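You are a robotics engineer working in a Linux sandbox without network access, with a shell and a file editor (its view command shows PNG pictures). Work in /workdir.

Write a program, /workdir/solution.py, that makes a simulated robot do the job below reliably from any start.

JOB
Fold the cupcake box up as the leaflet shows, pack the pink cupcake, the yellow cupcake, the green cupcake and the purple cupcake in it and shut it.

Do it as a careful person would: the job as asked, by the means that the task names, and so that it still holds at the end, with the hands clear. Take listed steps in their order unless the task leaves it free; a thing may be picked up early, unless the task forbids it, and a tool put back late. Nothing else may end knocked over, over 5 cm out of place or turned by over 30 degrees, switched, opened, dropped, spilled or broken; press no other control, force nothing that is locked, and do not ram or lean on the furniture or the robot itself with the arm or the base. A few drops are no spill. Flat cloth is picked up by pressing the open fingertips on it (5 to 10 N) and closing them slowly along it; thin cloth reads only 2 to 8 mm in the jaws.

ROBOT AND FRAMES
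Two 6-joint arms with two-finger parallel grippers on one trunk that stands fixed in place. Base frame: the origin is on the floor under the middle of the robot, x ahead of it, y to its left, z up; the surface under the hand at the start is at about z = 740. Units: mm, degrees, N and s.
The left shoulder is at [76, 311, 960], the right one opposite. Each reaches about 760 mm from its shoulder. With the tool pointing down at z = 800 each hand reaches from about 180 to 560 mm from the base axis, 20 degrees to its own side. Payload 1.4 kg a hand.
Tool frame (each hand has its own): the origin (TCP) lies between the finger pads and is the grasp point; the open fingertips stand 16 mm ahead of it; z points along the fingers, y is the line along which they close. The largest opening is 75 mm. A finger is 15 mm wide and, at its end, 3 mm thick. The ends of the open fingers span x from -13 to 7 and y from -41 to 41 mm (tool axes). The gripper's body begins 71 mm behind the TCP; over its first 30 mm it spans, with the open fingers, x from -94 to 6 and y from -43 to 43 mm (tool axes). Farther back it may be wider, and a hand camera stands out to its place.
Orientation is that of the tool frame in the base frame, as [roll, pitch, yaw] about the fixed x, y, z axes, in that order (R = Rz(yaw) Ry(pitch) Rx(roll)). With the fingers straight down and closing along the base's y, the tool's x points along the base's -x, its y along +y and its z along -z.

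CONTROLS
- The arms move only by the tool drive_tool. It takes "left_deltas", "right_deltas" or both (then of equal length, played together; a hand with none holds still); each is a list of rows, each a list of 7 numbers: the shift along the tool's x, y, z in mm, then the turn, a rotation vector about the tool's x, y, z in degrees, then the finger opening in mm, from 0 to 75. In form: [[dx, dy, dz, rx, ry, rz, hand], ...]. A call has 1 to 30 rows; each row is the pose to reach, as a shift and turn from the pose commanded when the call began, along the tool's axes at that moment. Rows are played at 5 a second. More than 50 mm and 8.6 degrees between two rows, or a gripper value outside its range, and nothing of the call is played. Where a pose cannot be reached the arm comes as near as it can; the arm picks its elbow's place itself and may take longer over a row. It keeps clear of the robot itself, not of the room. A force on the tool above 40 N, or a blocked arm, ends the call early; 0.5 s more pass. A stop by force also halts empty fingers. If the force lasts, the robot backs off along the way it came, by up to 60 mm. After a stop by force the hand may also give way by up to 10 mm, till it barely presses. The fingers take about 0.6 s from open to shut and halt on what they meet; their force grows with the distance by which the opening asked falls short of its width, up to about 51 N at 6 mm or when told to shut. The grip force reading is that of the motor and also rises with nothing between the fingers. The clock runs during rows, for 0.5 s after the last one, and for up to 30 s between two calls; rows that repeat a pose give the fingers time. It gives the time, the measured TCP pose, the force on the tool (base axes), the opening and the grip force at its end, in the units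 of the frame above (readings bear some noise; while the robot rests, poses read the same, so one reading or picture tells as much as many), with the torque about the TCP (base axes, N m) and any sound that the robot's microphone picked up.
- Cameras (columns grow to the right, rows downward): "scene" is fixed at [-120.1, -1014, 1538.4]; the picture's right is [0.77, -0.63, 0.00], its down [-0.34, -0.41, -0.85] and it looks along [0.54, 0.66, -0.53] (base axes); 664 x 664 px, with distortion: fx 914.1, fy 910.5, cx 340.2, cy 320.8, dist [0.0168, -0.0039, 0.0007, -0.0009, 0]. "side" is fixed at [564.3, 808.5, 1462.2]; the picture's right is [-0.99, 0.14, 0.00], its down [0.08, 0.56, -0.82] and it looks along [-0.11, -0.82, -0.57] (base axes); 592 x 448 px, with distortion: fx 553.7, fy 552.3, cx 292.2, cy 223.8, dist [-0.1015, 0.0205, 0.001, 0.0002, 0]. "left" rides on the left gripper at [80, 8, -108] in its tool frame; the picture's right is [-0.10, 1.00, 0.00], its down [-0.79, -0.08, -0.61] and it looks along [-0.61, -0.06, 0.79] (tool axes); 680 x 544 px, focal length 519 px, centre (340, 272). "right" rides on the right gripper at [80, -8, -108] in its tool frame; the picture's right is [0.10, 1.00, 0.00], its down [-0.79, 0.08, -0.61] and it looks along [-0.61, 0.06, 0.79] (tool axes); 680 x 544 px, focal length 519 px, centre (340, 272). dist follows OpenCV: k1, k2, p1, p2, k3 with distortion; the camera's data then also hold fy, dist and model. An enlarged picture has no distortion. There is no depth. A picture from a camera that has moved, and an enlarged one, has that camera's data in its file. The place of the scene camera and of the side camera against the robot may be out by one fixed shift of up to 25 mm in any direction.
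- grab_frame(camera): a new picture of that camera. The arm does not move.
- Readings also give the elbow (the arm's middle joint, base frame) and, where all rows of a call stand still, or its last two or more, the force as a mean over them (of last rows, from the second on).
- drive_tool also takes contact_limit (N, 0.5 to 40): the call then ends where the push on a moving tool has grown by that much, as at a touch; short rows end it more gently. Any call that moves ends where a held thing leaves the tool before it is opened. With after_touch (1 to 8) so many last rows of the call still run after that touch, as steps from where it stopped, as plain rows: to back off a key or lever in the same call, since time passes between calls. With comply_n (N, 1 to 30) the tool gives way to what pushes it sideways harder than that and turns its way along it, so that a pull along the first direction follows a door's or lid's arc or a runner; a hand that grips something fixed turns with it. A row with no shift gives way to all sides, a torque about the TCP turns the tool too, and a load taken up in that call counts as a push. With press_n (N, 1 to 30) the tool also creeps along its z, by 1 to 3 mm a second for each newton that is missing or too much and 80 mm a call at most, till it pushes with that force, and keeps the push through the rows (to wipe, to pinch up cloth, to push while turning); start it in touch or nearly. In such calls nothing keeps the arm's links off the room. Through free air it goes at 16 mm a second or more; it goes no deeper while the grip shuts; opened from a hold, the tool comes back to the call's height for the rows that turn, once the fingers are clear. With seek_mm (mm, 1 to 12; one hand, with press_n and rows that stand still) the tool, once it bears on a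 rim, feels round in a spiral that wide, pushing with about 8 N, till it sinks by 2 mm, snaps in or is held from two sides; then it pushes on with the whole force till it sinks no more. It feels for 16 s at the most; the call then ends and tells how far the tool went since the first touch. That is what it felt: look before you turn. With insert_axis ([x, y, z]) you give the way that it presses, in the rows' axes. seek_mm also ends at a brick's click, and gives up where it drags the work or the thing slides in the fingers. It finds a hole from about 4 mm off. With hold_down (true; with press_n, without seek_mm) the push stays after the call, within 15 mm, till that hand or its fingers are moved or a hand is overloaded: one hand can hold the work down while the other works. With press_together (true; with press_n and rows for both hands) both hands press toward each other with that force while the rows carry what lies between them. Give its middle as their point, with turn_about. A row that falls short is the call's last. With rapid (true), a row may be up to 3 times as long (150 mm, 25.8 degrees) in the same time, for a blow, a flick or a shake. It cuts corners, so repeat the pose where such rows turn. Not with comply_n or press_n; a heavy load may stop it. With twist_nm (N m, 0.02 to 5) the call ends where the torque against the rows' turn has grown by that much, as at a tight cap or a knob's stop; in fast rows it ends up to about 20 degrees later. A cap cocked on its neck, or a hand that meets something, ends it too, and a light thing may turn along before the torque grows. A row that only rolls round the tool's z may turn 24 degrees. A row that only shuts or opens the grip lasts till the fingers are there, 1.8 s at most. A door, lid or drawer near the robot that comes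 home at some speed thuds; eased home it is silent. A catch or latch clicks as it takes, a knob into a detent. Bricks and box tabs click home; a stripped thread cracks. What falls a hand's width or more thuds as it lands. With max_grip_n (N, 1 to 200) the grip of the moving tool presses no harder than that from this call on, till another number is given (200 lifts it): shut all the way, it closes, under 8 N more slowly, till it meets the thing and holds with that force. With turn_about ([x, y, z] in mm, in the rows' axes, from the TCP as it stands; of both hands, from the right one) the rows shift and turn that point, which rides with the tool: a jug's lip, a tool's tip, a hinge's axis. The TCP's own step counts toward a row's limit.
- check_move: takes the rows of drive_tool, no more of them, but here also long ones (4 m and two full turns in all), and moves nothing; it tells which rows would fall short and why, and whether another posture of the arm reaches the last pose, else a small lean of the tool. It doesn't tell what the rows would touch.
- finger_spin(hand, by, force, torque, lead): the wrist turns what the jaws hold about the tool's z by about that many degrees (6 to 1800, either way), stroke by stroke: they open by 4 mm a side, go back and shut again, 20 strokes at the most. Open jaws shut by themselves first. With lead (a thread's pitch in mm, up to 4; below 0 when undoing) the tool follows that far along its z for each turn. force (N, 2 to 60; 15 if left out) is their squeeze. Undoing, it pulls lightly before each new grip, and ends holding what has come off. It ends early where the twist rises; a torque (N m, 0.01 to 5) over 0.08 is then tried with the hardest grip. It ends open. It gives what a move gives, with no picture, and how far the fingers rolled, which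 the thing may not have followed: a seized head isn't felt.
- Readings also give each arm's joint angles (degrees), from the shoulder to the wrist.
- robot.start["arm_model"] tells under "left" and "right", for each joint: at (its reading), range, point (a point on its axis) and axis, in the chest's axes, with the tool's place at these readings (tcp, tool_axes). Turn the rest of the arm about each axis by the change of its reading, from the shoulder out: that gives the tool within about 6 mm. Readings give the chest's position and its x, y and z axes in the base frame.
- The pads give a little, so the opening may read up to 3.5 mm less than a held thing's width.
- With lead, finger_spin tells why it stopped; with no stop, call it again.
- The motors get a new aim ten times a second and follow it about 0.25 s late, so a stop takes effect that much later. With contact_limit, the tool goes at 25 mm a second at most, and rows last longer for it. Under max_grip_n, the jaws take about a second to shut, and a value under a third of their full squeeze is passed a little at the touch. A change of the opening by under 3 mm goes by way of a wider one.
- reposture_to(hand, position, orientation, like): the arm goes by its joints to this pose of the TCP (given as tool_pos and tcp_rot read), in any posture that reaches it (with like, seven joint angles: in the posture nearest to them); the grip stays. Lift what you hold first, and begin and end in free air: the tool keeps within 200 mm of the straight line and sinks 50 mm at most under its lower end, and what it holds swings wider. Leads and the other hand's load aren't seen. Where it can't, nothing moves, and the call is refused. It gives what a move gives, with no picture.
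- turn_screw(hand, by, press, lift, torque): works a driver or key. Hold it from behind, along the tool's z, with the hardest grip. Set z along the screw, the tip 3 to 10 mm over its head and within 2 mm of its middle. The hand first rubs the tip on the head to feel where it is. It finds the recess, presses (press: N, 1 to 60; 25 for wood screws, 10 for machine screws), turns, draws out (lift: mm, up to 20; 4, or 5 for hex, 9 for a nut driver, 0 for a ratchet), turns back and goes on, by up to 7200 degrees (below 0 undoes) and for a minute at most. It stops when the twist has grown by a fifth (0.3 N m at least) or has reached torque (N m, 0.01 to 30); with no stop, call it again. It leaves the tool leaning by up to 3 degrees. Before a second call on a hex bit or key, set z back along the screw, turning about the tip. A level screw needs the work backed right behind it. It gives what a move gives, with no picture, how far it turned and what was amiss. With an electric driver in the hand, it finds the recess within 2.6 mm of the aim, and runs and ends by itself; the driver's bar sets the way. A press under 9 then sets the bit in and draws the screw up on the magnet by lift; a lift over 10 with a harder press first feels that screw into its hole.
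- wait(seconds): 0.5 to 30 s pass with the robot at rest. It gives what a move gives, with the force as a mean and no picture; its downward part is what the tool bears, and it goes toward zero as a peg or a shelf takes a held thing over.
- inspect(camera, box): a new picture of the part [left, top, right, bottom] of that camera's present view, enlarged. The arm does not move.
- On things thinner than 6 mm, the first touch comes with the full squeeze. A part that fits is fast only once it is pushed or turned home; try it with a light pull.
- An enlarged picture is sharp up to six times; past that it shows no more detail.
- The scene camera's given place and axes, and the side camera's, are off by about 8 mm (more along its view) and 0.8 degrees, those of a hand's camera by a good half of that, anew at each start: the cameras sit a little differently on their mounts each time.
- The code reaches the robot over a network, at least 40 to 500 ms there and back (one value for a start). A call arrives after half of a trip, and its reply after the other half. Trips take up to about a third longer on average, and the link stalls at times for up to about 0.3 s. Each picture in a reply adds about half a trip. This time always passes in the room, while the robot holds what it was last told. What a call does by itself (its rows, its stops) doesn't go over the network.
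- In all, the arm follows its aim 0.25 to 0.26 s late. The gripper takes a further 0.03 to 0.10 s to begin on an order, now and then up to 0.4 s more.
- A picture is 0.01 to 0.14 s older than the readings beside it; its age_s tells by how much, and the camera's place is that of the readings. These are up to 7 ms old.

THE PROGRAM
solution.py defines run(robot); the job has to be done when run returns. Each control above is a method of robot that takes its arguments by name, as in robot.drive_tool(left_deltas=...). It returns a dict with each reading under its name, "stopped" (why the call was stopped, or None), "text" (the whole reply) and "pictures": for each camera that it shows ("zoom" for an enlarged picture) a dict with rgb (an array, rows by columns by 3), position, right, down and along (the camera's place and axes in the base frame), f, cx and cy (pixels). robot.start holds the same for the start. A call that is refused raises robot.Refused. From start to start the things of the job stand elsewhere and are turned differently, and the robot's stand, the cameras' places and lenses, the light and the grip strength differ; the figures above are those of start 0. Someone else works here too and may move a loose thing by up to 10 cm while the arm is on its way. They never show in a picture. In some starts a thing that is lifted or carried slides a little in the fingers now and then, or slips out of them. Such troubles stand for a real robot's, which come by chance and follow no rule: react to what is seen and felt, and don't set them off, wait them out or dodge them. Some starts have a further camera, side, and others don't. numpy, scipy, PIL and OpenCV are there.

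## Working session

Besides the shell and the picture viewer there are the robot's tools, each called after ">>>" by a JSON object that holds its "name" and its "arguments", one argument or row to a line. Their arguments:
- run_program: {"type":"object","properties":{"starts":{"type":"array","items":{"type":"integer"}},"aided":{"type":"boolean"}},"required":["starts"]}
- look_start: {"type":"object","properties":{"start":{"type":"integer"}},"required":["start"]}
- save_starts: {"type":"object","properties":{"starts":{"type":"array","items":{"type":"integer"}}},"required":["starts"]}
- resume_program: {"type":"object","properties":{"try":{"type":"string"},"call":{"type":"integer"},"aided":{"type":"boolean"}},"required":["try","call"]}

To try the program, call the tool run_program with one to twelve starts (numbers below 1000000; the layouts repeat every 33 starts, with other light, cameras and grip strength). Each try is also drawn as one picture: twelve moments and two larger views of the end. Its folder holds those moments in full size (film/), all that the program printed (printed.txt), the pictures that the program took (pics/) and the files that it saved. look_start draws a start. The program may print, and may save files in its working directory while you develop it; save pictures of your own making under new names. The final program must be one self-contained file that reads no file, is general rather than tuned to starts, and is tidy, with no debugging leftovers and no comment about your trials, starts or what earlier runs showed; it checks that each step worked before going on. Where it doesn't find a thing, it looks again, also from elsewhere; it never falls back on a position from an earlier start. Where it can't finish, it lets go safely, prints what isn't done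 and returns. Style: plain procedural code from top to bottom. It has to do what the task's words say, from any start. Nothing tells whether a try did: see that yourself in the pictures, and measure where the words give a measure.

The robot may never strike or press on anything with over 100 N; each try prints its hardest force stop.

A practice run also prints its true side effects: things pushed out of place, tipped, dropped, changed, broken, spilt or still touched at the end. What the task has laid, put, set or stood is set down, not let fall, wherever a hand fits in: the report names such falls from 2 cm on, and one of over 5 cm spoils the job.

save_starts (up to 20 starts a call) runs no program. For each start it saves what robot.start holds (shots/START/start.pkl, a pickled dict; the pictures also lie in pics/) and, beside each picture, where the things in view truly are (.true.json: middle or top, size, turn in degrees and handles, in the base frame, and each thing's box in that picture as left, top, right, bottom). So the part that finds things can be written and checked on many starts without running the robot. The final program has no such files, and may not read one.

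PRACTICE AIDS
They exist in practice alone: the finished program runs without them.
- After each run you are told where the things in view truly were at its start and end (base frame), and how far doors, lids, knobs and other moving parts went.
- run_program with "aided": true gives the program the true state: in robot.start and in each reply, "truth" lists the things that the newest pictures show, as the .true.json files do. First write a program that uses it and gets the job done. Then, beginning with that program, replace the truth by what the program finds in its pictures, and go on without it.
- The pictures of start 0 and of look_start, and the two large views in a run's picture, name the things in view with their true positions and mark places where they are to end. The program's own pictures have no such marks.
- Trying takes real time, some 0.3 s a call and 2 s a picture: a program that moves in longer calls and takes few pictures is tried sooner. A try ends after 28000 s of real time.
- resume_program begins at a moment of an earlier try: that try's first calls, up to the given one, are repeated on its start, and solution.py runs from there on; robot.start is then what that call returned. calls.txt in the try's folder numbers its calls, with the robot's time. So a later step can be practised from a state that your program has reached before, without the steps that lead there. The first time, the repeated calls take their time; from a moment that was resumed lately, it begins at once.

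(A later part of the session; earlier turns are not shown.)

```bash
cd /workdir && ls && wc -l src/*.py dev/*.py && cat mk.sh && cat src/f_job.py
```

```text
__pycache__
dev
dry.sh
geo.py
mk.sh
mont.py
pics
runs
shots
sl.sh
solution.py
src
ss.sh
start0
summ.py
topv.py
   141 src/a_kin.py
    52 src/b_box.py
   208 src/c_arm.py
   256 src/d_see.py
    89 src/d_tab.py
   168 src/e_plan.py
   510 src/f_act.py
   154 src/f_cake.py
   306 src/f_job.py
   240 src/f_k_look.py
    11 dev/base0.py
    22 dev/col.py
    45 dev/dry.py
    29 dev/e1.py
    34 dev/e10.py
    20 dev/e11.py
     8 dev/e12.py
    29 dev/e13.py
     5 dev/e14.py
    26 dev/e15.py
     9 dev/e16.py
     5 dev/e17.py
     2 dev/e18.py
     2 dev/e19.py
    27 dev/e2.py
    19 dev/e20.py
    13 dev/e21.py
    12 dev/e3.py
    14 dev/e4.py
    32 dev/e5.py
    14 dev/e6.py
    32 dev/e7.py
    20 dev/e8.py
     7 dev/e9.py
    26 dev/feas.py
    23 dev/feas2.py
    29 dev/feas3.py
     1 dev/g.py
    88 dev/h.py
   106 dev/kin.py
    17 dev/lib.py
    74 dev/lid.py
     8 dev/m1.py
    17 dev/m2.py
     6 dev/m3.py
     8 dev/m4.py
     7 dev/m5.py
    12 dev/off.py
     3 dev/t.py
     4 dev/t1.py
    12 dev/t10.py
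    23 dev/t11.py
    10 dev/t12.py
    23 dev/t13.py
    11 dev/t14.py
    11 dev/t2.py
    14 dev/t3.py
     6 dev/t4.py
     7 dev/t5.py
     4 dev/t6.py
     6 dev/t7.py
    10 dev/t8.py
    25 dev/t9.py
    31 dev/t_cal.py
    50 dev/t_cm.py
    44 dev/t_cm2.py
    30 dev/t_cm3.py
    16 dev/t_find.py
    15 dev/t_kin.py
     5 dev/v1.py
     6 dev/v2.py
    25 dev/v3.py
    42 dev/v4.py
    12 dev/vall.py
    44 dev/vl.py
    17 dev/vsum.py
    47 dev/x.py
   272 dev/x_act.py
    49 dev/x_cal.py
   120 dev/xlib.py
  3977 total
#!/bin/bash
cd /workdir; cat src/[a-f]*.py dev/h.py "$@" > solution.py; python -m py_compile solution.py


# ---------------------------------------------------------------- the first look round

def calibration_poses(hand, place, count=6):
    """Poses, far apart in the joints, from which a hand's camera sees much of the blank's outline."""
    B = place_pose(place)
    outline = apply(B, np.vstack([points for name, (points, _) in EDGES.items() if name not in ("base", "back", "lid")]))[::5]
    poses = np.vstack([viewpoints(hand, apply(B, [0, y, 0]), d) for y in (-120, 0, 120, 240) for d in (300, 380, 480)])
    tips, balls = tip_of(poses), arm_balls(hand, joints_at(hand, poses))
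    poses = poses[(tips[:, 2] > TABLE_Z + 110) & (tips[:, 1] * SIDE[hand] > -160) & (tips[:, 0] > 225) & (room_around(balls).min(-1) > 30.0)]
    C = poses @ ARM[hand]["mount"]
    local = np.einsum("nji,nkj->nki", C[:, :3, :3], outline[None] - C[:, None, :3, 3])
    u, v = (np.abs(local[..., 0]) / np.maximum(local[..., 2], 1.0), local[..., 1] / np.maximum(local[..., 2], 1.0))
    shown = (u < 0.61) & (v > -0.49) & (v < 0.24) & ~((v > -0.19) & (u > 0.22) & (u < 0.52 + v))
    merit = np.minimum(shown.mean(1), 0.6) - (tip_of(poses)[:, 2] - TABLE_Z) / 1000.0
    poses = poses[np.argsort(-merit)[:(merit > merit.max() - 0.2).sum()]]
    q, chosen = joint_angles(hand, poses), [0]
    while len(chosen) < count:
        chosen.append(int(np.linalg.norm((q[:, None] - q[chosen]) * [1, 1, 1, 1, 1, 0.5], axis=-1).min(1).argmax()))
    return poses[sorted(chosen, key=lambda i: q[i, 5])]


def sight_blank(view, place):
    """The camera's pose in the blank's frame, or None if the blank does not fit this view."""
    found = find_blank([view], place, 110.0, place[2] + np.arange(-10, 11, 2))[0]
    fitted = dict(view)
    return inverse(place_pose(found)) @ fitted["C"] if fit_camera(fitted, found) else None


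def spot_blank(robot):
    """Finds the flat blank, from other places if the first views do not show it. Returns the views."""
    views = []
    for target in (BOX["place"][:2], (450, -300), (450, 200), (600, 0)):
        for hand in SIDE:
            park(robot, hand, np.array([*target, TABLE_Z], float))
        views += [grab(robot, camera) for camera in CAMERAS]
        BOX["place"], fit = find_blank(views)
        log("blank", BOX["place"], "%.2f" % fit)
        if fit > 0.45:
            return views
    raise Trouble("the flat box is not to be seen")


def survey(robot):
    """Finds the blank, the table and the cupcakes, and uses the blank to learn how the arms and cameras truly stand."""
    BOX["place"], BOX["angles"] = WORK * [1, 1, 0], dict.fromkeys(CREASES, 0.0)
    first = [view_of(picture, camera) for camera, picture in CAMERAS.items() if camera not in ARM]
    for _ in range(3):
        views = spot_blank(robot)
        map_table(first + views, BOX["place"])
        sightings, tips = {}, {}
        for hand in SIDE:
            own = []
            for T in calibration_poses(hand, BOX["place"]):
                try:
                    travel(robot, hand, step(T, OPEN))
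                except Trouble as trouble:
                    print("While looking round,", trouble)
                own.append(grab(robot, hand))
            park(robot, hand)
            ARM[hand]["fingers"], tips[hand] = find_fingers(own)
            views += own
            for view in views:
                if view["camera"] == hand and tips[hand] is not None:
                    view["seen"] &= ~ARM[hand]["fingers"]
            sightings[hand] = [(view, C) for view in own for C in [sight_blank(view, BOX["place"])] if C is not None]
        log("sightings", [len(own) for own in sightings.values()])
        fixed = [view for view in views if view["camera"] not in ARM]
        again = [grab(robot, view["camera"]) for view in first]
        if way_length(find_blank(fixed)[0], find_blank(again)[0]) < 25.0 and min(map(len, sightings.values())) >= 3:
            break
    else:
        raise Trouble("the cameras could not be matched to the flat box")
    BOX["place"] = calibrate(sightings, tips, BOX["place"])
    for camera in {view["camera"] for view in first}:
        view = enlarge(robot, camera, surroundings(60.0))
        C = view and sight_blank(view, BOX["place"])
        log(camera, C is not None)
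        if C is not None:
            FIXED[camera] = place_pose(BOX["place"]) @ C @ inverse(view["given"])
    views += first + again
    for view in views:
        view["C"] = true_camera(view["camera"], view["given"])
    map_table(views, BOX["place"])
    for colour in FROSTING:
        spot = find_cake(views, colour)
        if spot is None:
            spot_cake(robot, colour)
        else:
            CAKES[colour] = spot
    map_table(views, BOX["place"])


# ---------------------------------------------------------------- the job

TILT = 55.0
UPRIGHT = 87.0  # a side wall that leans out more holds its ears too high for the front wall to roll over them


def let_go(robot):
    """Opens each hand that is at work and draws it back along its fingers."""
    for hand in SIDE:
        if ARM[hand]["watches"] is None:
            T, opening = tool_pose(hand), min(OPEN, jaw_gap(hand) + 14.0)
            try:
                drive(robot, hand, [step(T, opening)], rest=3, max_grip_n=200)
                drive(robot, hand, [step(raised(hand, T @ shift(-UP * 60.0), 0.0), opening)], 0.3)
            except Trouble as trouble:
                print("While letting go,", trouble)


def persist(robot, tries, done, act, *arguments):
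    """Acts, and looks at the result, till it is as it should be."""
    BOX["shunned"] = []
    for _ in range(tries):
        if done():
            return
        try:
            act(robot, *arguments)
        except Trouble as trouble:
            print("Trying again:", trouble); log("TROUBLE", trouble); say("state", "left", "right")
            BOX["shunned"].append(BOX["goal"])
            let_go(robot)
        look(robot)
    if not done():
        raise Trouble("it did not work in %d tries" % tries)


def bring(robot, make, *arguments, resting=((-60, 0, 0), (60, 0, 0)), then=(), states=(), suits=()):
    """Moves the box to where a task, and if it can be those that follow it, are easy. Returns the task."""
    log("==", make.__name__, arguments, "t%.0f" % D.get("t", 0))
    for _ in range(4):
        task = make(*arguments); began = _time.time()
        needs = [off_the_robot(box_state(), *states)]
        way = best_place([*then, task], np.array(resting), [*needs, *suits])[1]
        if way is None and (then or suits):
            way = best_place([task], np.array(resting), needs)[1]
        log("   place", BOX["place"].round(), "->", way is not None and np.round(way).tolist(), "%.1fs" % (_time.time() - began))
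        if way is None:
            raise Trouble("there is no room to work on the box")
        BOX["goal"] = way[-1] if way else BOX["place"]
        for goal in way:
            carry(robot, goal, 5.0)
        task = make(*arguments)
        if not way or best_way([stacked(motions) for motions in task], place_pose(BOX["place"]), SIDE)[0] > 2.0:
            return task
    raise Trouble("the box does not go where it should")


def across(name, *distances):
    return [PANELS[name]["crease"] + PANELS[name]["out"] * distance for distance in distances]


def at_angle(angle, make, name, *arguments):
    """The task as it will be when this panel stands at the angle."""
    now, BOX["angles"][name] = BOX["angles"][name], angle
    task = make(name, *arguments)
    BOX["angles"][name] = now
    return task


def raise_flap(robot, name):
    """The next step in standing a flap up: its crease is broken, then it is folded up, then it is folded over."""
    angle, top = BOX["angles"][name], 95.0 if name == "flap" else 104.0
    missed, BOX["forked"] = BOX["forked"] == name and angle < 16.0, None
    if angle < 9.0 or missed:
        by_wall = bool(walls_to_hold())
        task = bring(robot, tilt_task if by_wall else lever_task, name, TILT, resting=across(name, 0, 30),
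                     then=[at_angle(18.0, fold_task, name, top)], states=tipped(name, TILT))
        perform(robot, task, 2.0, 0.5 if by_wall else 0.25, early=by_wall)
        expect(name, 18.0)
    elif angle < 45.0:
        task, BOX["forked"] = bring(robot, fold_task, name, top, resting=across(name, -10, 10)), name
        perform(robot, task, 0.0 if name == "flap" else 5.0, feel=angle < 25.0)
        expect(name, 44.0 if name == "flap" else 58.0)
    else:
        over = min(172.0, BOX["over"][name] + (92.0 - angle) / 0.5) if name in BOX["over"] else 155.0 if name in SIDES else 172.0
        task, BOX["over"][name] = bring(robot, squeeze_task, name, over, resting=across(name, -45, 0)), over
        perform(robot, task, 10.0, 0.3)
        expect(name, rest_after(over) + 4.0)


def stand_up(robot, name, target, act=raise_flap):
    persist(robot, 9, lambda: BOX["angles"][name] >= target, act, name)


def turn_ear(robot, name):
    perform(robot, bring(robot, ear_task, name, 155.0), 10.0)
    expect(name, 92.0)


def roll_front(robot):
    """The next step in closing the front: its crease is broken, it is rolled over the ears, and its tabs are pressed home."""
    angles = BOX["angles"]
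    if angles["front"] < 5.0:
        perform(robot, bring(robot, tilt_task, "front", 32.0, resting=across("front", 0, 30), states=tipped("front", 32.0)), 2.0, early=True)
        expect("front", 14.0)
    elif angles["front"] < 75.0:
        perform(robot, bring(robot, roll_task), 0.0, 0.3, feel=angles["front"] < 15.0)
        for name, angle in (("front", 90.0), ("rim", 75.0), ("inner", 105.0)):
            expect(name, angle)
    elif BOX.pop("unseated", False):
        perform(robot, bring(robot, seat_task))
    else:
        perform(robot, bring(robot, rim_task, -76.0, 25.0), 1.0)
        BOX["latched"], BOX["unseated"] = BOX["clicks"] > 0, True
        for name in ("front", "rim", "inner"):
            expect(name, 90.0)


def ready_lid(robot):
    """The next step in easing the lid: the back wall's crease is broken, and then the lid's."""
    if BOX["angles"]["back"] < 8.0:
        perform(robot, bring(robot, raise_task, 50.0, states=[box_state(back=25.0), box_state(back=50.0)]), 2.0)
        expect("back", 15.0)
    else:
        perform(robot, bring(robot, bend_task, states=[box_state(back=angle) for angle in (25.0, 40.0, 55.0)]), 3.0, 0.3)
        expect("back", 41.0)
        expect("lid", 10.0)


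def pack(robot, colour):
    B = place_pose(BOX["place"])
    slots = [apply(B, slot) for slot in SLOTS]
    others = [spot for other, spot in CAKES.items() if other != colour]
    goal = next(slot for slot in slots if min(np.linalg.norm((slot - spot)[:2]) for spot in others) > 44.0)
    transfer(robot, colour, goal)


def close_lid(robot):
    if BOX["angles"]["lid"] < 80.0:
        shut_lid(robot, bring(robot, shut_task))
        for name, angle in (("back", 88.0), ("lid", 92.0), ("flap", 86.0)):
            expect(name, angle)
    else:
        perform(robot, bring(robot, rim_task, -71.0, 8.0), 1.0)
        BOX["pressed"] = True


def move_aside(robot, colour):
    spot = spot_aside(colour); log("aside", colour, CAKES[colour], spot)
    if spot is not None:
        transfer(robot, colour, spot)
    BOX["aside"].add(colour)


def make_room(robot):
    for colour in sorted(CAKES, key=lambda colour: -CAKES[colour][1]):
        persist(robot, 4, lambda: colour in BOX["aside"], move_aside, colour)


def leaning_sides():
    """The side walls that are not yet upright; one that has been may sag a little."""
    BOX["upright"] |= {name for name in SIDES if BOX["angles"][name] >= UPRIGHT}
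    return [name for name in SIDES if name not in BOX["upright"] or BOX["angles"][name] < UPRIGHT - 4.0]


def raise_side(robot):
    """The next step in standing the side walls up: one is raised far enough to lift the box by, then the other is done."""
    low, high = sorted(SIDES, key=BOX["angles"].get)
    if BOX["angles"][high] < 9.0:
        name = max(SIDES, key=lambda name: best_place([lever_task(name, TILT)], np.array(across(name, 0, 30)), [off_the_robot(*tipped(name, TILT))])[0])
    elif BOX["angles"][low] < 45.0:
        name = high if BOX["angles"][high] < 45.0 else low
    else:
        name = min(leaning_sides(), key=lambda name: cost_of(squeeze_task(name, 155.0)))
    raise_flap(robot, name)


def fold_sides(robot):
    persist(robot, 22, lambda: not leaning_sides(), raise_side)


def fold_ears(robot):
    ears = [name for name in CREASES if name.endswith("ear")]
    while ears:
        ears.sort(key=lambda name: cost_of(ear_task(name, 155.0)))
        stand_up(robot, ears.pop(0), 86.0, turn_ear)


def fold_front(robot):
    persist(robot, 8, lambda: BOX.get("latched"), roll_front)


def fold_lid(robot):
    for name in sorted(("left wing", "right wing"), key=lambda name: cost_of(tilt_task(name, 55.0))):
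        stand_up(robot, name, 92.0)
    stand_up(robot, "flap", 35.0)
    persist(robot, 5, lambda: BOX["angles"]["back"] > 28.0, ready_lid)


def pack_cakes(robot):
    bring(robot, shut_task, suits=[suits_packing])
    for colour in sorted(CAKES, key=lambda colour: np.linalg.norm(CAKES[colour][:2] - BOX["place"][:2])):
        persist(robot, 4, lambda: packed(colour), pack, colour)


def shut_box(robot):
    CAKES.clear()
    persist(robot, 4, lambda: BOX.get("pressed"), close_lid)


STAGES = [("find the box and the cupcakes", survey), ("make room", make_room), ("fold the sides up", fold_sides),
          ("turn the ears in", fold_ears), ("roll the front wall", fold_front), ("fold the lid's wings and flap", fold_lid),
          ("pack the cupcakes", pack_cakes), ("shut the box", shut_box)]
```

```bash
cd /workdir && cat src/f_k_look.py && cat dev/h.py dev/e19.py
```

```text
# ---------------------------------------------------------------- watching the box

EDGE_PANEL = np.concatenate([np.full(len(points), i) for i, (points, _) in enumerate(EDGES.values())])
EDGE_POINT, EDGE_OUT = (np.vstack(part) for part in zip(*EDGES.values()))
CARRIES = np.array([[not np.allclose(folded(name, {crease: 90.0}), np.eye(4)) for name in PANELS] for crease in CREASES])
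LOWS, HIGHS = (np.array(part)[:, :2] for part in zip(*BOUNDS.values()))
SWING = {"ear": (-45, 125), "side": (-4, 110), "front": (-12, 93), "back": (-12, 93), "lid": (-12, 98)}


def expect(name, angle):
    BOX["angles"][name] = angle


def panel_frames(B, angles):
    """The poses of all panels, for the base at B and an array of the creases' angles."""
    frames = {"base": np.broadcast_to(B, angles.shape[:-1] + (4, 4))}
    for name, angle in zip(CREASES, np.moveaxis(angles, -1, 0)):
        panel = PANELS[name]
        R = Rotation.from_rotvec(np.multiply.outer(angle, panel["axis"]), degrees=True).as_matrix()
        frames[name] = frames[panel["parent"]] @ pose(R, panel["crease"] - R @ panel["crease"])
    return np.stack(list(frames.values()), -3)


def edge_view(view, middle):
    """A view at about a pixel a millimetre, with the distance to its nearest edge in each of eight directions."""
    scale = min(1.0, 1.25 * np.linalg.norm(view["C"][:3, 3] - middle) / view["K"][0, 0])
    shrink = np.array([[scale, 0, 0], [0, scale, 0], [0, 0, 1.0]])
    size = [int(length * scale) for length in view["value"].shape[::-1]]

    def small(image):
        return cv2.warpAffine(cv2.GaussianBlur(image.astype(np.float32), (0, 0), 0.4 / scale), shrink[:2], size)

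    warm, red = np.moveaxis(view["colour"], -1, 0)
    brown = np.clip((warm - 0.05) / 0.42, 0.0, 1.0) * np.clip(2.0 - (0.4 * warm - red) / 0.042, 0.0, 1.0)
    shade, brown, seen = map(small, (np.log(view["value"] + 12.0), brown, view["seen"]))
    layers = cv2.GaussianBlur(np.dstack([shade, brown * 0.3, shade * 0]), (0, 0), 0.7)
    dx, dy = ((cv2.Sobel(layers, -1, *order) * 1000).astype(np.int16) for order in ((1, 0), (0, 1)))
    edges = cv2.Canny(dx, dy, 60, 110, L2gradient=True) > 0
    twice = cv2.GaussianBlur(np.dstack([(dx * 1.0 * dx - dy * 1.0 * dy).sum(-1), (2.0 * dx * dy).sum(-1)]), (0, 0), 1.5)
    direction = np.arctan2(twice[..., 1], twice[..., 0]) * 4.0 / np.pi
    distances = [cv2.distanceTransform((~edges | (np.abs((direction - i + 4.0) % 8.0 - 4.0) > 0.9)).astype(np.uint8), cv2.DIST_L2, 3) for i in range(8)]
    return {"camera": view["camera"], "K": shrink @ view["K"], "C": view["C"], "first C": view["C"], "shade": shade, "brown": brown,
            "seen": seen > 0.99, "card": np.clip(4.0 * brown - 2.0, -1.0, 1.0) * (seen > 0.99), "distances": np.array(distances)}


def nearest(image, pixels, layer=...):
    """An image's values at these pixels; zero outside it."""
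    height, width = image.shape[-2:]
    columns, rows = np.moveaxis((pixels + 0.5).astype(int), -1, 0)
    return image[layer, rows.clip(0, height - 1), columns.clip(0, width - 1)] * ((rows > 0) & (rows < height) & (columns > 0) & (columns < width))


def contours(view, frames, picked):
    """The picked points of the panels' edges as a camera sees them, and the way across each edge in the picture.

    Also tells which of them show as an edge, and which of those have no more of the box behind them."""
    eye, own = view["C"][:3, 3], frames[..., EDGE_PANEL[picked], :3, :]
    points, out = (np.einsum("...ij,...j", own[..., :3], local[picked]) for local in (EDGE_POINT, EDGE_OUT))
    points, up = points + own[..., 3], own[..., 2]
    across = np.cross(np.cross(up, out), points - eye)
    length = np.linalg.norm(across, axis=-1, keepdims=True)
    across *= np.where((across * out).sum(-1, keepdims=True) < 0, -1, 1) / length
    points += up * np.tanh(8.0 * (across * up).sum(-1, keepdims=True)) * CARD / 2
    rays = points + 2.5 * across - eye
    distance = np.linalg.norm(rays, axis=-1)
    start = np.einsum("...ij,...i", frames[..., :3, :3], eye - frames[..., :3, 3])[..., None, :]
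    local = rays[..., None, :, :] @ frames[..., :3, :3]
    share = (CARD / 2 - start[..., 2]) / (local[..., 2] + 1e-9)
    hits = start[..., :2] + local[..., :2] * share[..., None]
    hit = ((hits > LOWS[:, None] - 1.0) & (hits < HIGHS[:, None] + 1.0)).all(-1) & (np.arange(len(PANELS))[:, None] != EDGE_PANEL[picked])
    behind = (np.where(hit, share, np.inf).min(-2) - 1.0) * distance
    shown = (behind > 7.0) & (length[..., 0] > 0.4 * distance) & nearest(view["seen"], project(view, points))
    return points, across, shown, np.isinf(behind)


def in_picture(view, points, across):
    pixels = project(view, points)
    normal = project(view, points + across) - pixels
    return pixels, normal, np.round(np.arctan2(normal[..., 1], normal[..., 0]) * 8.0 / np.pi).astype(int) % 8


def taken_pixels(view, frames, picked):
    """For each direction, the pixels near the picked points that show as edges."""
    points, across, shown, _ = contours(view, frames, picked)
    pixels, _, directions = in_picture(view, points[shown], across[shown])
    taken = np.zeros(view["distances"].shape, bool)
    for (column, row), direction in zip(pixels.astype(int), directions):
        taken[(direction + np.arange(-1, 2)) % 8, max(row - 4, 0):row + 6, max(column - 4, 0):column + 6] = True
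    return taken


def edge_support(view, frames, picked, taken=None):
    """For each picked point, how well the picture bears out an edge of card there: 0.6 at best, 0 if it is hidden.

    Edges at taken pixels belong to other panels and bear out nothing."""
    points, across, shown, free = contours(view, frames, picked)
    pixels, normal, direction = in_picture(view, points, across)
    near = np.exp(-0.5 * (nearest(view["distances"], pixels, direction) / 2.0) ** 2)
    if taken is not None:
        near = np.where(nearest(taken, pixels, direction), np.minimum(near, 0.4), near)
    inside, outside = (nearest(view["card"], pixels + normal * way) for way in (-3.5, 3.5))
    return shown * (near - 0.4 + np.minimum(inside, 0.0) + np.minimum(np.where(free, -0.4 * outside, 0.6 * outside), 0.0)), shown


def outline_fit(view, blur, inner, outer):
    """How well pixels just inside and outside the box's outline part card from what lies behind it."""
    card = cv2.GaussianBlur(view["card"], (0, 0), blur)
    return ((nearest(card, inner) - nearest(card, outer)) * nearest(view["seen"], inner) * nearest(view["seen"], outer)).sum(-1)


def outline_points(view, B, angles, margin):
    """Points just inside and just outside the box's outline in a view, in the box's frame."""
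    points, across, shown, free = contours(view, panel_frames(B, angles), slice(None, None, 3))
    return [apply(inverse(B), (points + across * way)[free]) for way in (-margin, margin)]


def locate_box(views, place, angles):
    """The place, near this one if it can be, where the box's panels fall on card and its outline on the card's."""
    def pixels(view, points):
        spots = laid(points, places)
        return project(view, np.dstack([spots, np.broadcast_to(points[:, 2] + TABLE_Z, spots.shape[:2])]))

    own = panel_frames(np.eye(4), angles)[EDGE_PANEL]
    points = (np.einsum("nij,nj->ni", own[:, :3, :3], EDGE_POINT - 8.0 * EDGE_OUT) + own[:, :3, 3])[::29]
    places = np.indices((27, 55, 36)).reshape(3, -1).T * [20.0, 20.0, 10.0] + [190.0, -600.0, place[2] - 180.0]
    places = places[map_value("table", places) > -40.0]
    score = sum(nearest(cv2.GaussianBlur(view["card"], (0, 0), 8.0), pixels(view, points)).mean(-1) for view in views)
    first = places[(score - 0.25 * np.tanh(way_length(places, place) / 200.0)).argmax()]
    found = []
    for best in (first, place)[:1 + (way_length(first, place) > 30.0)]:
        for size in (7.0, 3.0):
            places = best + (np.indices((11, 11, 7)).reshape(3, -1).T - [5, 5, 3]) * [size, size, 0.4 * size]
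            outlines = [outline_points(view, place_pose(best), angles, size) for view in views]
            score = sum(outline_fit(view, 0.7 * size, *(pixels(view, points) for points in outline)) for view, outline in zip(views, outlines))
            best = places[score.argmax()]
        found.append((score.max(), best))
    return max(found, key=lambda entry: entry[0])[1]


def steady_view(view, B, angles):
    """Turns a view's camera till the box's outline lies on the card's."""
    shifts = (np.indices((21, 21)).reshape(2, -1).T - 10.0) * 2.0
    pixels = (project(view, apply(B, points)) + shifts[:, None] for points in outline_points(view, B, angles, 4.0))
    right, down = np.degrees(shifts[(outline_fit(view, 2.5, *pixels) - 0.4 * np.linalg.norm(shifts, axis=1)).argmax()] / view["K"][0, 0])
    view["C"] = view["C"] @ pose(rot([down, -right, 0.0]), NO_FORCE)


def scan_creases(views, B, angles, expected, loose):
    """Swings each loose panel, with what it carries, through its range, and keeps the angle that the pictures bear out best."""
    angles = angles.copy()
    for i in np.flatnonzero(loose):
        moving, name = CARRIES[i][EDGE_PANEL], CREASES[i]
        every = 1 + moving.sum() // 60
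        values = np.r_[angles[i], np.arange(*SWING.get(name.split()[-1], (-6, 112)), 1.2 if name in ("back", "lid") else 2.5)]
        frames = panel_frames(B, np.where(np.arange(len(angles)) == i, values[:, None], angles))
        score = every * sum(edge_support(view, frames, np.flatnonzero(moving)[::every], taken_pixels(view, frames[0], ~moving))[0].sum(-1)
                            for view in views)
        score -= 6.0 * np.tanh(np.abs(values - expected[i]) / 20.0)
        score[0] += 2.0
        angles[i] = values[score.argmax()]
    return angles


def edge_offsets(view, frames, reach):
    """The points at which the box's edges show, the way across, their panels, and how far off the picture has each edge."""
    points, across, shown, free = contours(view, frames, slice(None))
    points, across, free, panels = points[shown], across[shown], free[shown], EDGE_PANEL[shown]
    span = np.arange(-reach - 1.5, reach + 1.6, 0.5)
    along = np.cross(frames[panels, :3, 2], np.einsum("nij,nj->ni", frames[panels, :3, :3], EDGE_OUT[shown]))
    lines = project(view, points[:, None, None] + across[:, None, None] * span[:, None] + along[:, None, None] * np.array([-1.8, 0, 1.8])[:, None, None])
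    brown, shade = (sample(view[layer], lines).mean(1) for layer in ("brown", "shade"))
    rise = np.where(free[:, None], (brown[:, :-4] - brown[:, 4:]) * 0.25, np.abs(shade[:, :-4] - shade[:, 4:]))
    peaks = (rise[:, 1:-1] >= np.maximum(rise[:, :-2], rise[:, 2:])) & (rise[:, 1:-1] > 0.04)
    merit = peaks * np.sqrt(rise[:, 1:-1].clip(0.0)) * np.exp(-(span[3:-3] / reach) ** 2)
    peak = merit.argmax(1)
    before, top, after = (rise[np.arange(len(peak)), peak + i] for i in range(3))
    offsets = span[3:-3][peak] + 0.25 * (before - after) / np.minimum(before - 2.0 * top + after, -1e-6)
    good = peaks.any(1) & nearest(view["seen"], lines[:, 1]).all(1)
    return points[good], across[good], panels[good], offsets[good], free[good]


def settle(views, B, angles, expected, loose, reaches):
    """Fits the base's pose, the creases' angles and a small error of each camera to the edges in the pictures."""
    count = 6 + len(angles)
    spread = np.concatenate([[50.0, 50.0, 1.0, 0.6, 0.6, 20.0], np.where(loose, 6.0, 0.1),
                             *(np.repeat([0.5, 0.06] if view["camera"] in FIXED else [4.0, 0.9], 3) for view in views)])
    for reach in reaches:
        frames = panel_frames(B, angles)
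        off = [[0.0, 0.0, B[2, 3] - TABLE_Z], np.degrees(np.cross(UP, B[:3, 2])), np.clip(angles - expected, -4.0, 4.0)]
        off += [np.r_[(view["C"] - view["first C"])[:3, 3], rot_vector(view["C"][:3, :3] @ view["first C"][:3, :3].T)] for view in views]
        rows, offsets, trust = [], [], []
        for k, view in enumerate(views):
            points, across, panels, offset, free = edge_offsets(view, frames, reach)
            row = np.zeros((len(points), len(spread)))
            row[:, :6] = np.column_stack([across, np.radians(np.cross(points - B[:3, 3], across))])
            row[:, count + 6 * k:count + 6 * k + 6] = -np.column_stack([across, np.radians(np.cross(points - view["C"][:3, 3], across))])
            for i, (name, frame) in enumerate(zip(CREASES, frames[1:])):
                lever = np.cross(points - apply(frame, PANELS[name]["crease"]), across)
                row[:, 6 + i] = np.radians(lever @ frame[:3, :3] @ PANELS[name]["axis"]) * CARRIES[i][panels]
            rows.append(row), offsets.append(offset), trust.append(np.where(free, 0.3, 0.1))
        rows, offsets, trust, x = np.vstack(rows), np.concatenate(offsets), np.concatenate(trust), np.zeros(len(spread))
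        for _ in range(4):
            weighted = rows.T * trust / (1.0 + ((offsets - rows @ x) / (0.25 * reach)) ** 2)
            normal = weighted @ rows + np.diag(spread ** -2.0)
            x = np.linalg.solve(normal, weighted @ offsets - np.concatenate(off) / spread ** 2)
        B, angles = shift(x[:3]) @ turn(B[:3, 3], x[3:6]) @ B, angles + x[6:count]
        for view, change in zip(views, x[count:].reshape(-1, 6)):
            view["C"] = shift(change[:3]) @ turn(view["C"][:3, 3], change[3:]) @ view["C"]
    return B, angles, np.sqrt(np.diag(np.linalg.inv(normal)))[:count]


def fit_box(views):
    """The box's place and angles in these views, and the share of its edges that they bear out."""
    expected = np.array([BOX["angles"][name] for name in CREASES])
    loose = np.array([name not in BOX["held"] for name in CREASES])
    views = [edge_view(view, place_pose(BOX["place"])[:3, 3]) for view in views]
    B, angles = place_pose(locate_box(views, BOX["place"], expected)), expected; D["coarse"] = B
    for view in views:
        if view["camera"] not in FIXED:
            steady_view(view, B, angles)
    B, angles, _ = settle(views, B, angles, expected, loose, (9.0, 7.0, 5.0))
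    for reaches in ((5.0, 4.0, 3.0), (4.0, 3.0, 2.5, 2.5)):
        B, angles, doubt = settle(views, B, scan_creases(views, B, angles, expected, loose), expected, loose, reaches)
    support, shown = np.sum([edge_support(view, panel_frames(B, angles), slice(None)) for view in views], axis=0); D["fit"] = (views, B, angles, doubt, support, shown)
    return np.array([*B[:2, 3], bearing(B[:3, 0])]), dict(zip(CREASES, angles.tolist())), support.sum() / (shown.sum() + 30.0) + 0.4


def surroundings(margin):
    points = apply(place_pose(BOX["place"]), box_points(BOX["angles"]))
    return np.vstack([points + way * margin for way in (X, Y, UP / 2, -X, -Y)])


def box_views(robot):
    for hand in SIDE:
        park(robot, hand)
    points = surroundings(50.0)
    views = [grab(robot, camera) if camera in ARM else enlarge(robot, camera, points) for camera in CAMERAS]
    return [view for view in views if view is not None]

# ================= dev harness
import pickle, json, os, time as _time, traceback
np.set_printoptions(precision=1, suppress=True, linewidth=220)
LOG=open('log.txt','w')
def log(*a): print(*a,file=LOG,flush=True)
TH={}; D={'calls':0,'n':0,'real':{}}; PICS=[]
def _upd(r):
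    for t in r.get('truth',[]) or []: TH[t['name'].replace('cupcake box ','')]=t
NAMES={'front wall':'front','wall top':'rim','inner wall':'inner','back wall':'back','lid':'lid','lid flap':'flap','right lid wing':'right wing','left lid wing':'left wing'}
SHORT={'front':'F','rim':'T','inner':'I','back':'B','lid':'L','flap':'P'}
def short(k): return SHORT.get(k) or ''.join(w[0] for w in k.split())
def true_angles(): return {NAMES.get(k,k):t['now'] for k,t in TH.items() if 'now' in t}
def true_place(): b=TH['cupcake box']; return np.array([*b['centre'][:2],b['yaw']])
def tstr():
    if 'cupcake box' not in TH: return ''
    b=TH['cupcake box']; a=true_angles(); old=D.get('old',{}); s=''
    key=(*b['centre'],b['yaw'],b['tilt'])
    if key!=old.get('box'): s+='box(%d,%d,%d,%d t%d) '%key
    for k,v in a.items():
        if abs(v-old.get(k,0))>1.5: s+='%s=%.0f '%(short(k),v); old[k]=v
    for c in FROSTING:
        t=TH.get(c+' cupcake')
        if t and (np.abs(np.subtract(t['centre'],old.get(c,0))).max()>3 or abs(t['tilt']-old.get(c+'t',0))>8): old[c]=t['centre']; old[c+'t']=t['tilt']; s+='%s(%d,%d,%d t%d) '%(c[:2],*t['centre'],t['tilt'])
    old['box']=key; D['old']=old
    return s
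class Proxy:
    def __init__(s,r): s.r=r; s.start=r.start; s.Refused=r.Refused; _upd(r.start)
    def __getattr__(s,n):
        f=getattr(s.r,n)
        def g(**k):
            t0=_time.time(); r=f(**k); D['calls']+=1; _upd(r); D['t']=r.get('time',D.get('t',0)); e=D['real'].setdefault(n,[0,0]); e[0]+=1; e[1]+=_time.time()-t0
            if n in('grab_frame','inspect'):
                p=r['pictures'][k['camera'] if n=='grab_frame' else 'zoom']
                PICS.append((k['camera'],{**p,'rgb':cv2.imencode('.jpg',np.ascontiguousarray(p['rgb'][...,::-1]),[1,96])[1]},{h:{a:b for a,b in ARM[h]['reading'].items() if a not in('pictures','truth','text','arm_model')} for h in ARM}))
            if n in('drive_tool','wait'):
                odd=[l for l in r['text'].split('\n') if not l.startswith(('left_','right_','time','chest','stops so far')) and 'joints allow' not in l]
                if odd: log('   ODD',str(odd)[:200])
            return r
        return g
def nowB(): return BOX.get('W',np.eye(4)) @ place_pose(true_place())
def say(tag,*hands):
    out=[tag,'t%.0f'%D.get('t',0)]; Bi=inverse(nowB()) if 'cupcake box' in TH else np.eye(4)
    for h in hands:
        r=ARM[h]['reading']; out+=[h[0],apply(Bi,tip_of(tool_pose(h))).round(),'e',(Bi[:3,:3]@(tip_of(tool_pose(h))-tip_of(ARM[h]['step'][0]))).round(),'F',(-Bi[:3,:3]@r[h+'_wrist_force']).round(),'w%.0f'%r[h+'_opening']]
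    log(*out,tstr())
GLOBALS=('ARM','CAMERAS','CAST','FIXED','BOX','MAP','CAKES','TH','D')
def slim():
    for a in ARM.values(): a['reading']={k:v for k,v in a['reading'].items() if k not in('pictures','truth')}
def mark(name):
    slim(); pickle.dump({g:globals()[g] for g in GLOBALS},open('ck_%s.pkl'%name,'wb')); log('MARK',name,'call',D['calls'],'t%.0f'%D['t'],{k:(v[0],int(v[1])) for k,v in D['real'].items()},'cpu %.0f'%_time.process_time())
def restore(run,name):
    for g,v in pickle.load(open('/workdir/runs/%s/ck_%s.pkl'%(run,name),'rb')).items(): globals()[g].update(v)
def dump(tag,**extra):
    slim(); D['n']+=1
    pickle.dump({'pics':list(PICS),'ARM':{h:{**a,'fingers':None if a['fingers'] is None else np.packbits(a['fingers'])} for h,a in ARM.items()},'CAST':CAST,'FIXED':FIXED,'BOX':BOX,'CAKES':CAKES,'TH':TH,'D':D,**extra},open('%s%03d.pkl'%(tag,D['n']),'wb')); PICS.clear()
def truth_look(robot):
    if PICS: dump('other')
    box_views(robot); dump('look',before=D.get('before'))
    if TH['cupcake box']['centre'][2]<700 or D['t']-D.get('t0',0)>D.get('limit',1300): raise RuntimeError('cut off')
    take_truth(); say('look n%d c%d'%(D['n'],D['calls']))
def take_truth():
    B=nowB(); BOX['place']=np.array([B[0,3],B[1,3],bearing(B[:3,0])]); BOX['angles'].update(true_angles()); D['before']=(BOX['place'].copy(),dict(BOX['angles']))
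def at_look(robot,run,n):
    restore(run,'0'); d=pickle.load(open('/workdir/runs/%s/look%03d.pkl'%(run,n),'rb'))
    for a in d['ARM'].values():
        if a['fingers'] is not None: a['fingers']=np.unpackbits(a['fingers']).reshape(544,680)>0
    for g in GLOBALS: globals()[g].update(d.get(g,{}))
    BOX.setdefault('upright',set()); D['t0']=D['t']; robot=Proxy(robot); take_truth(); return robot
def zoom(robot,name,point,r=45,cams=('scene','side')):
    for c in cams:
        v=grab(robot,c) if c in ARM else enlarge(robot,c,point+r*np.vstack([np.eye(3),-np.eye(3)]))
        if v is not None: cv2.imwrite('z_%s_%s.jpg'%(name,c),np.clip(v['rgb'][...,::-1],0,255))
def go(robot,first=0,last=99,run=None,name=None):
    robot=Proxy(robot)
    if run: restore(run,name or str(first-1)); _upd(robot.start)
    else: start_arms(robot)
    try:
        for i,(what,f) in list(enumerate(STAGES))[first:last+1]:
            D['t0']=D.get('t',0); f(robot)
            if i==0:
                dump('survey')
                if TH:
                    BOX['W']=place_pose(BOX['place'])@inverse(place_pose(true_place())); log('place',BOX['place'],'true',true_place(),{c[:2]:(CAKES[c]-apply(BOX['W'],TH[c+' cupcake']['centre']))[:2].round().tolist() for c in CAKES if c+' cupcake' in TH})
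                for h in SIDE: log(h,ARM[h]['offsets'],ARM[h]['base'][:3,3])
            mark(str(i))
    except Trouble as e: log('FAILED',what,e); say('end','left','right'); mark('end')
    except Exception: log(traceback.format_exc())
look=truth_look
def run(robot): go(robot,0,7)
```

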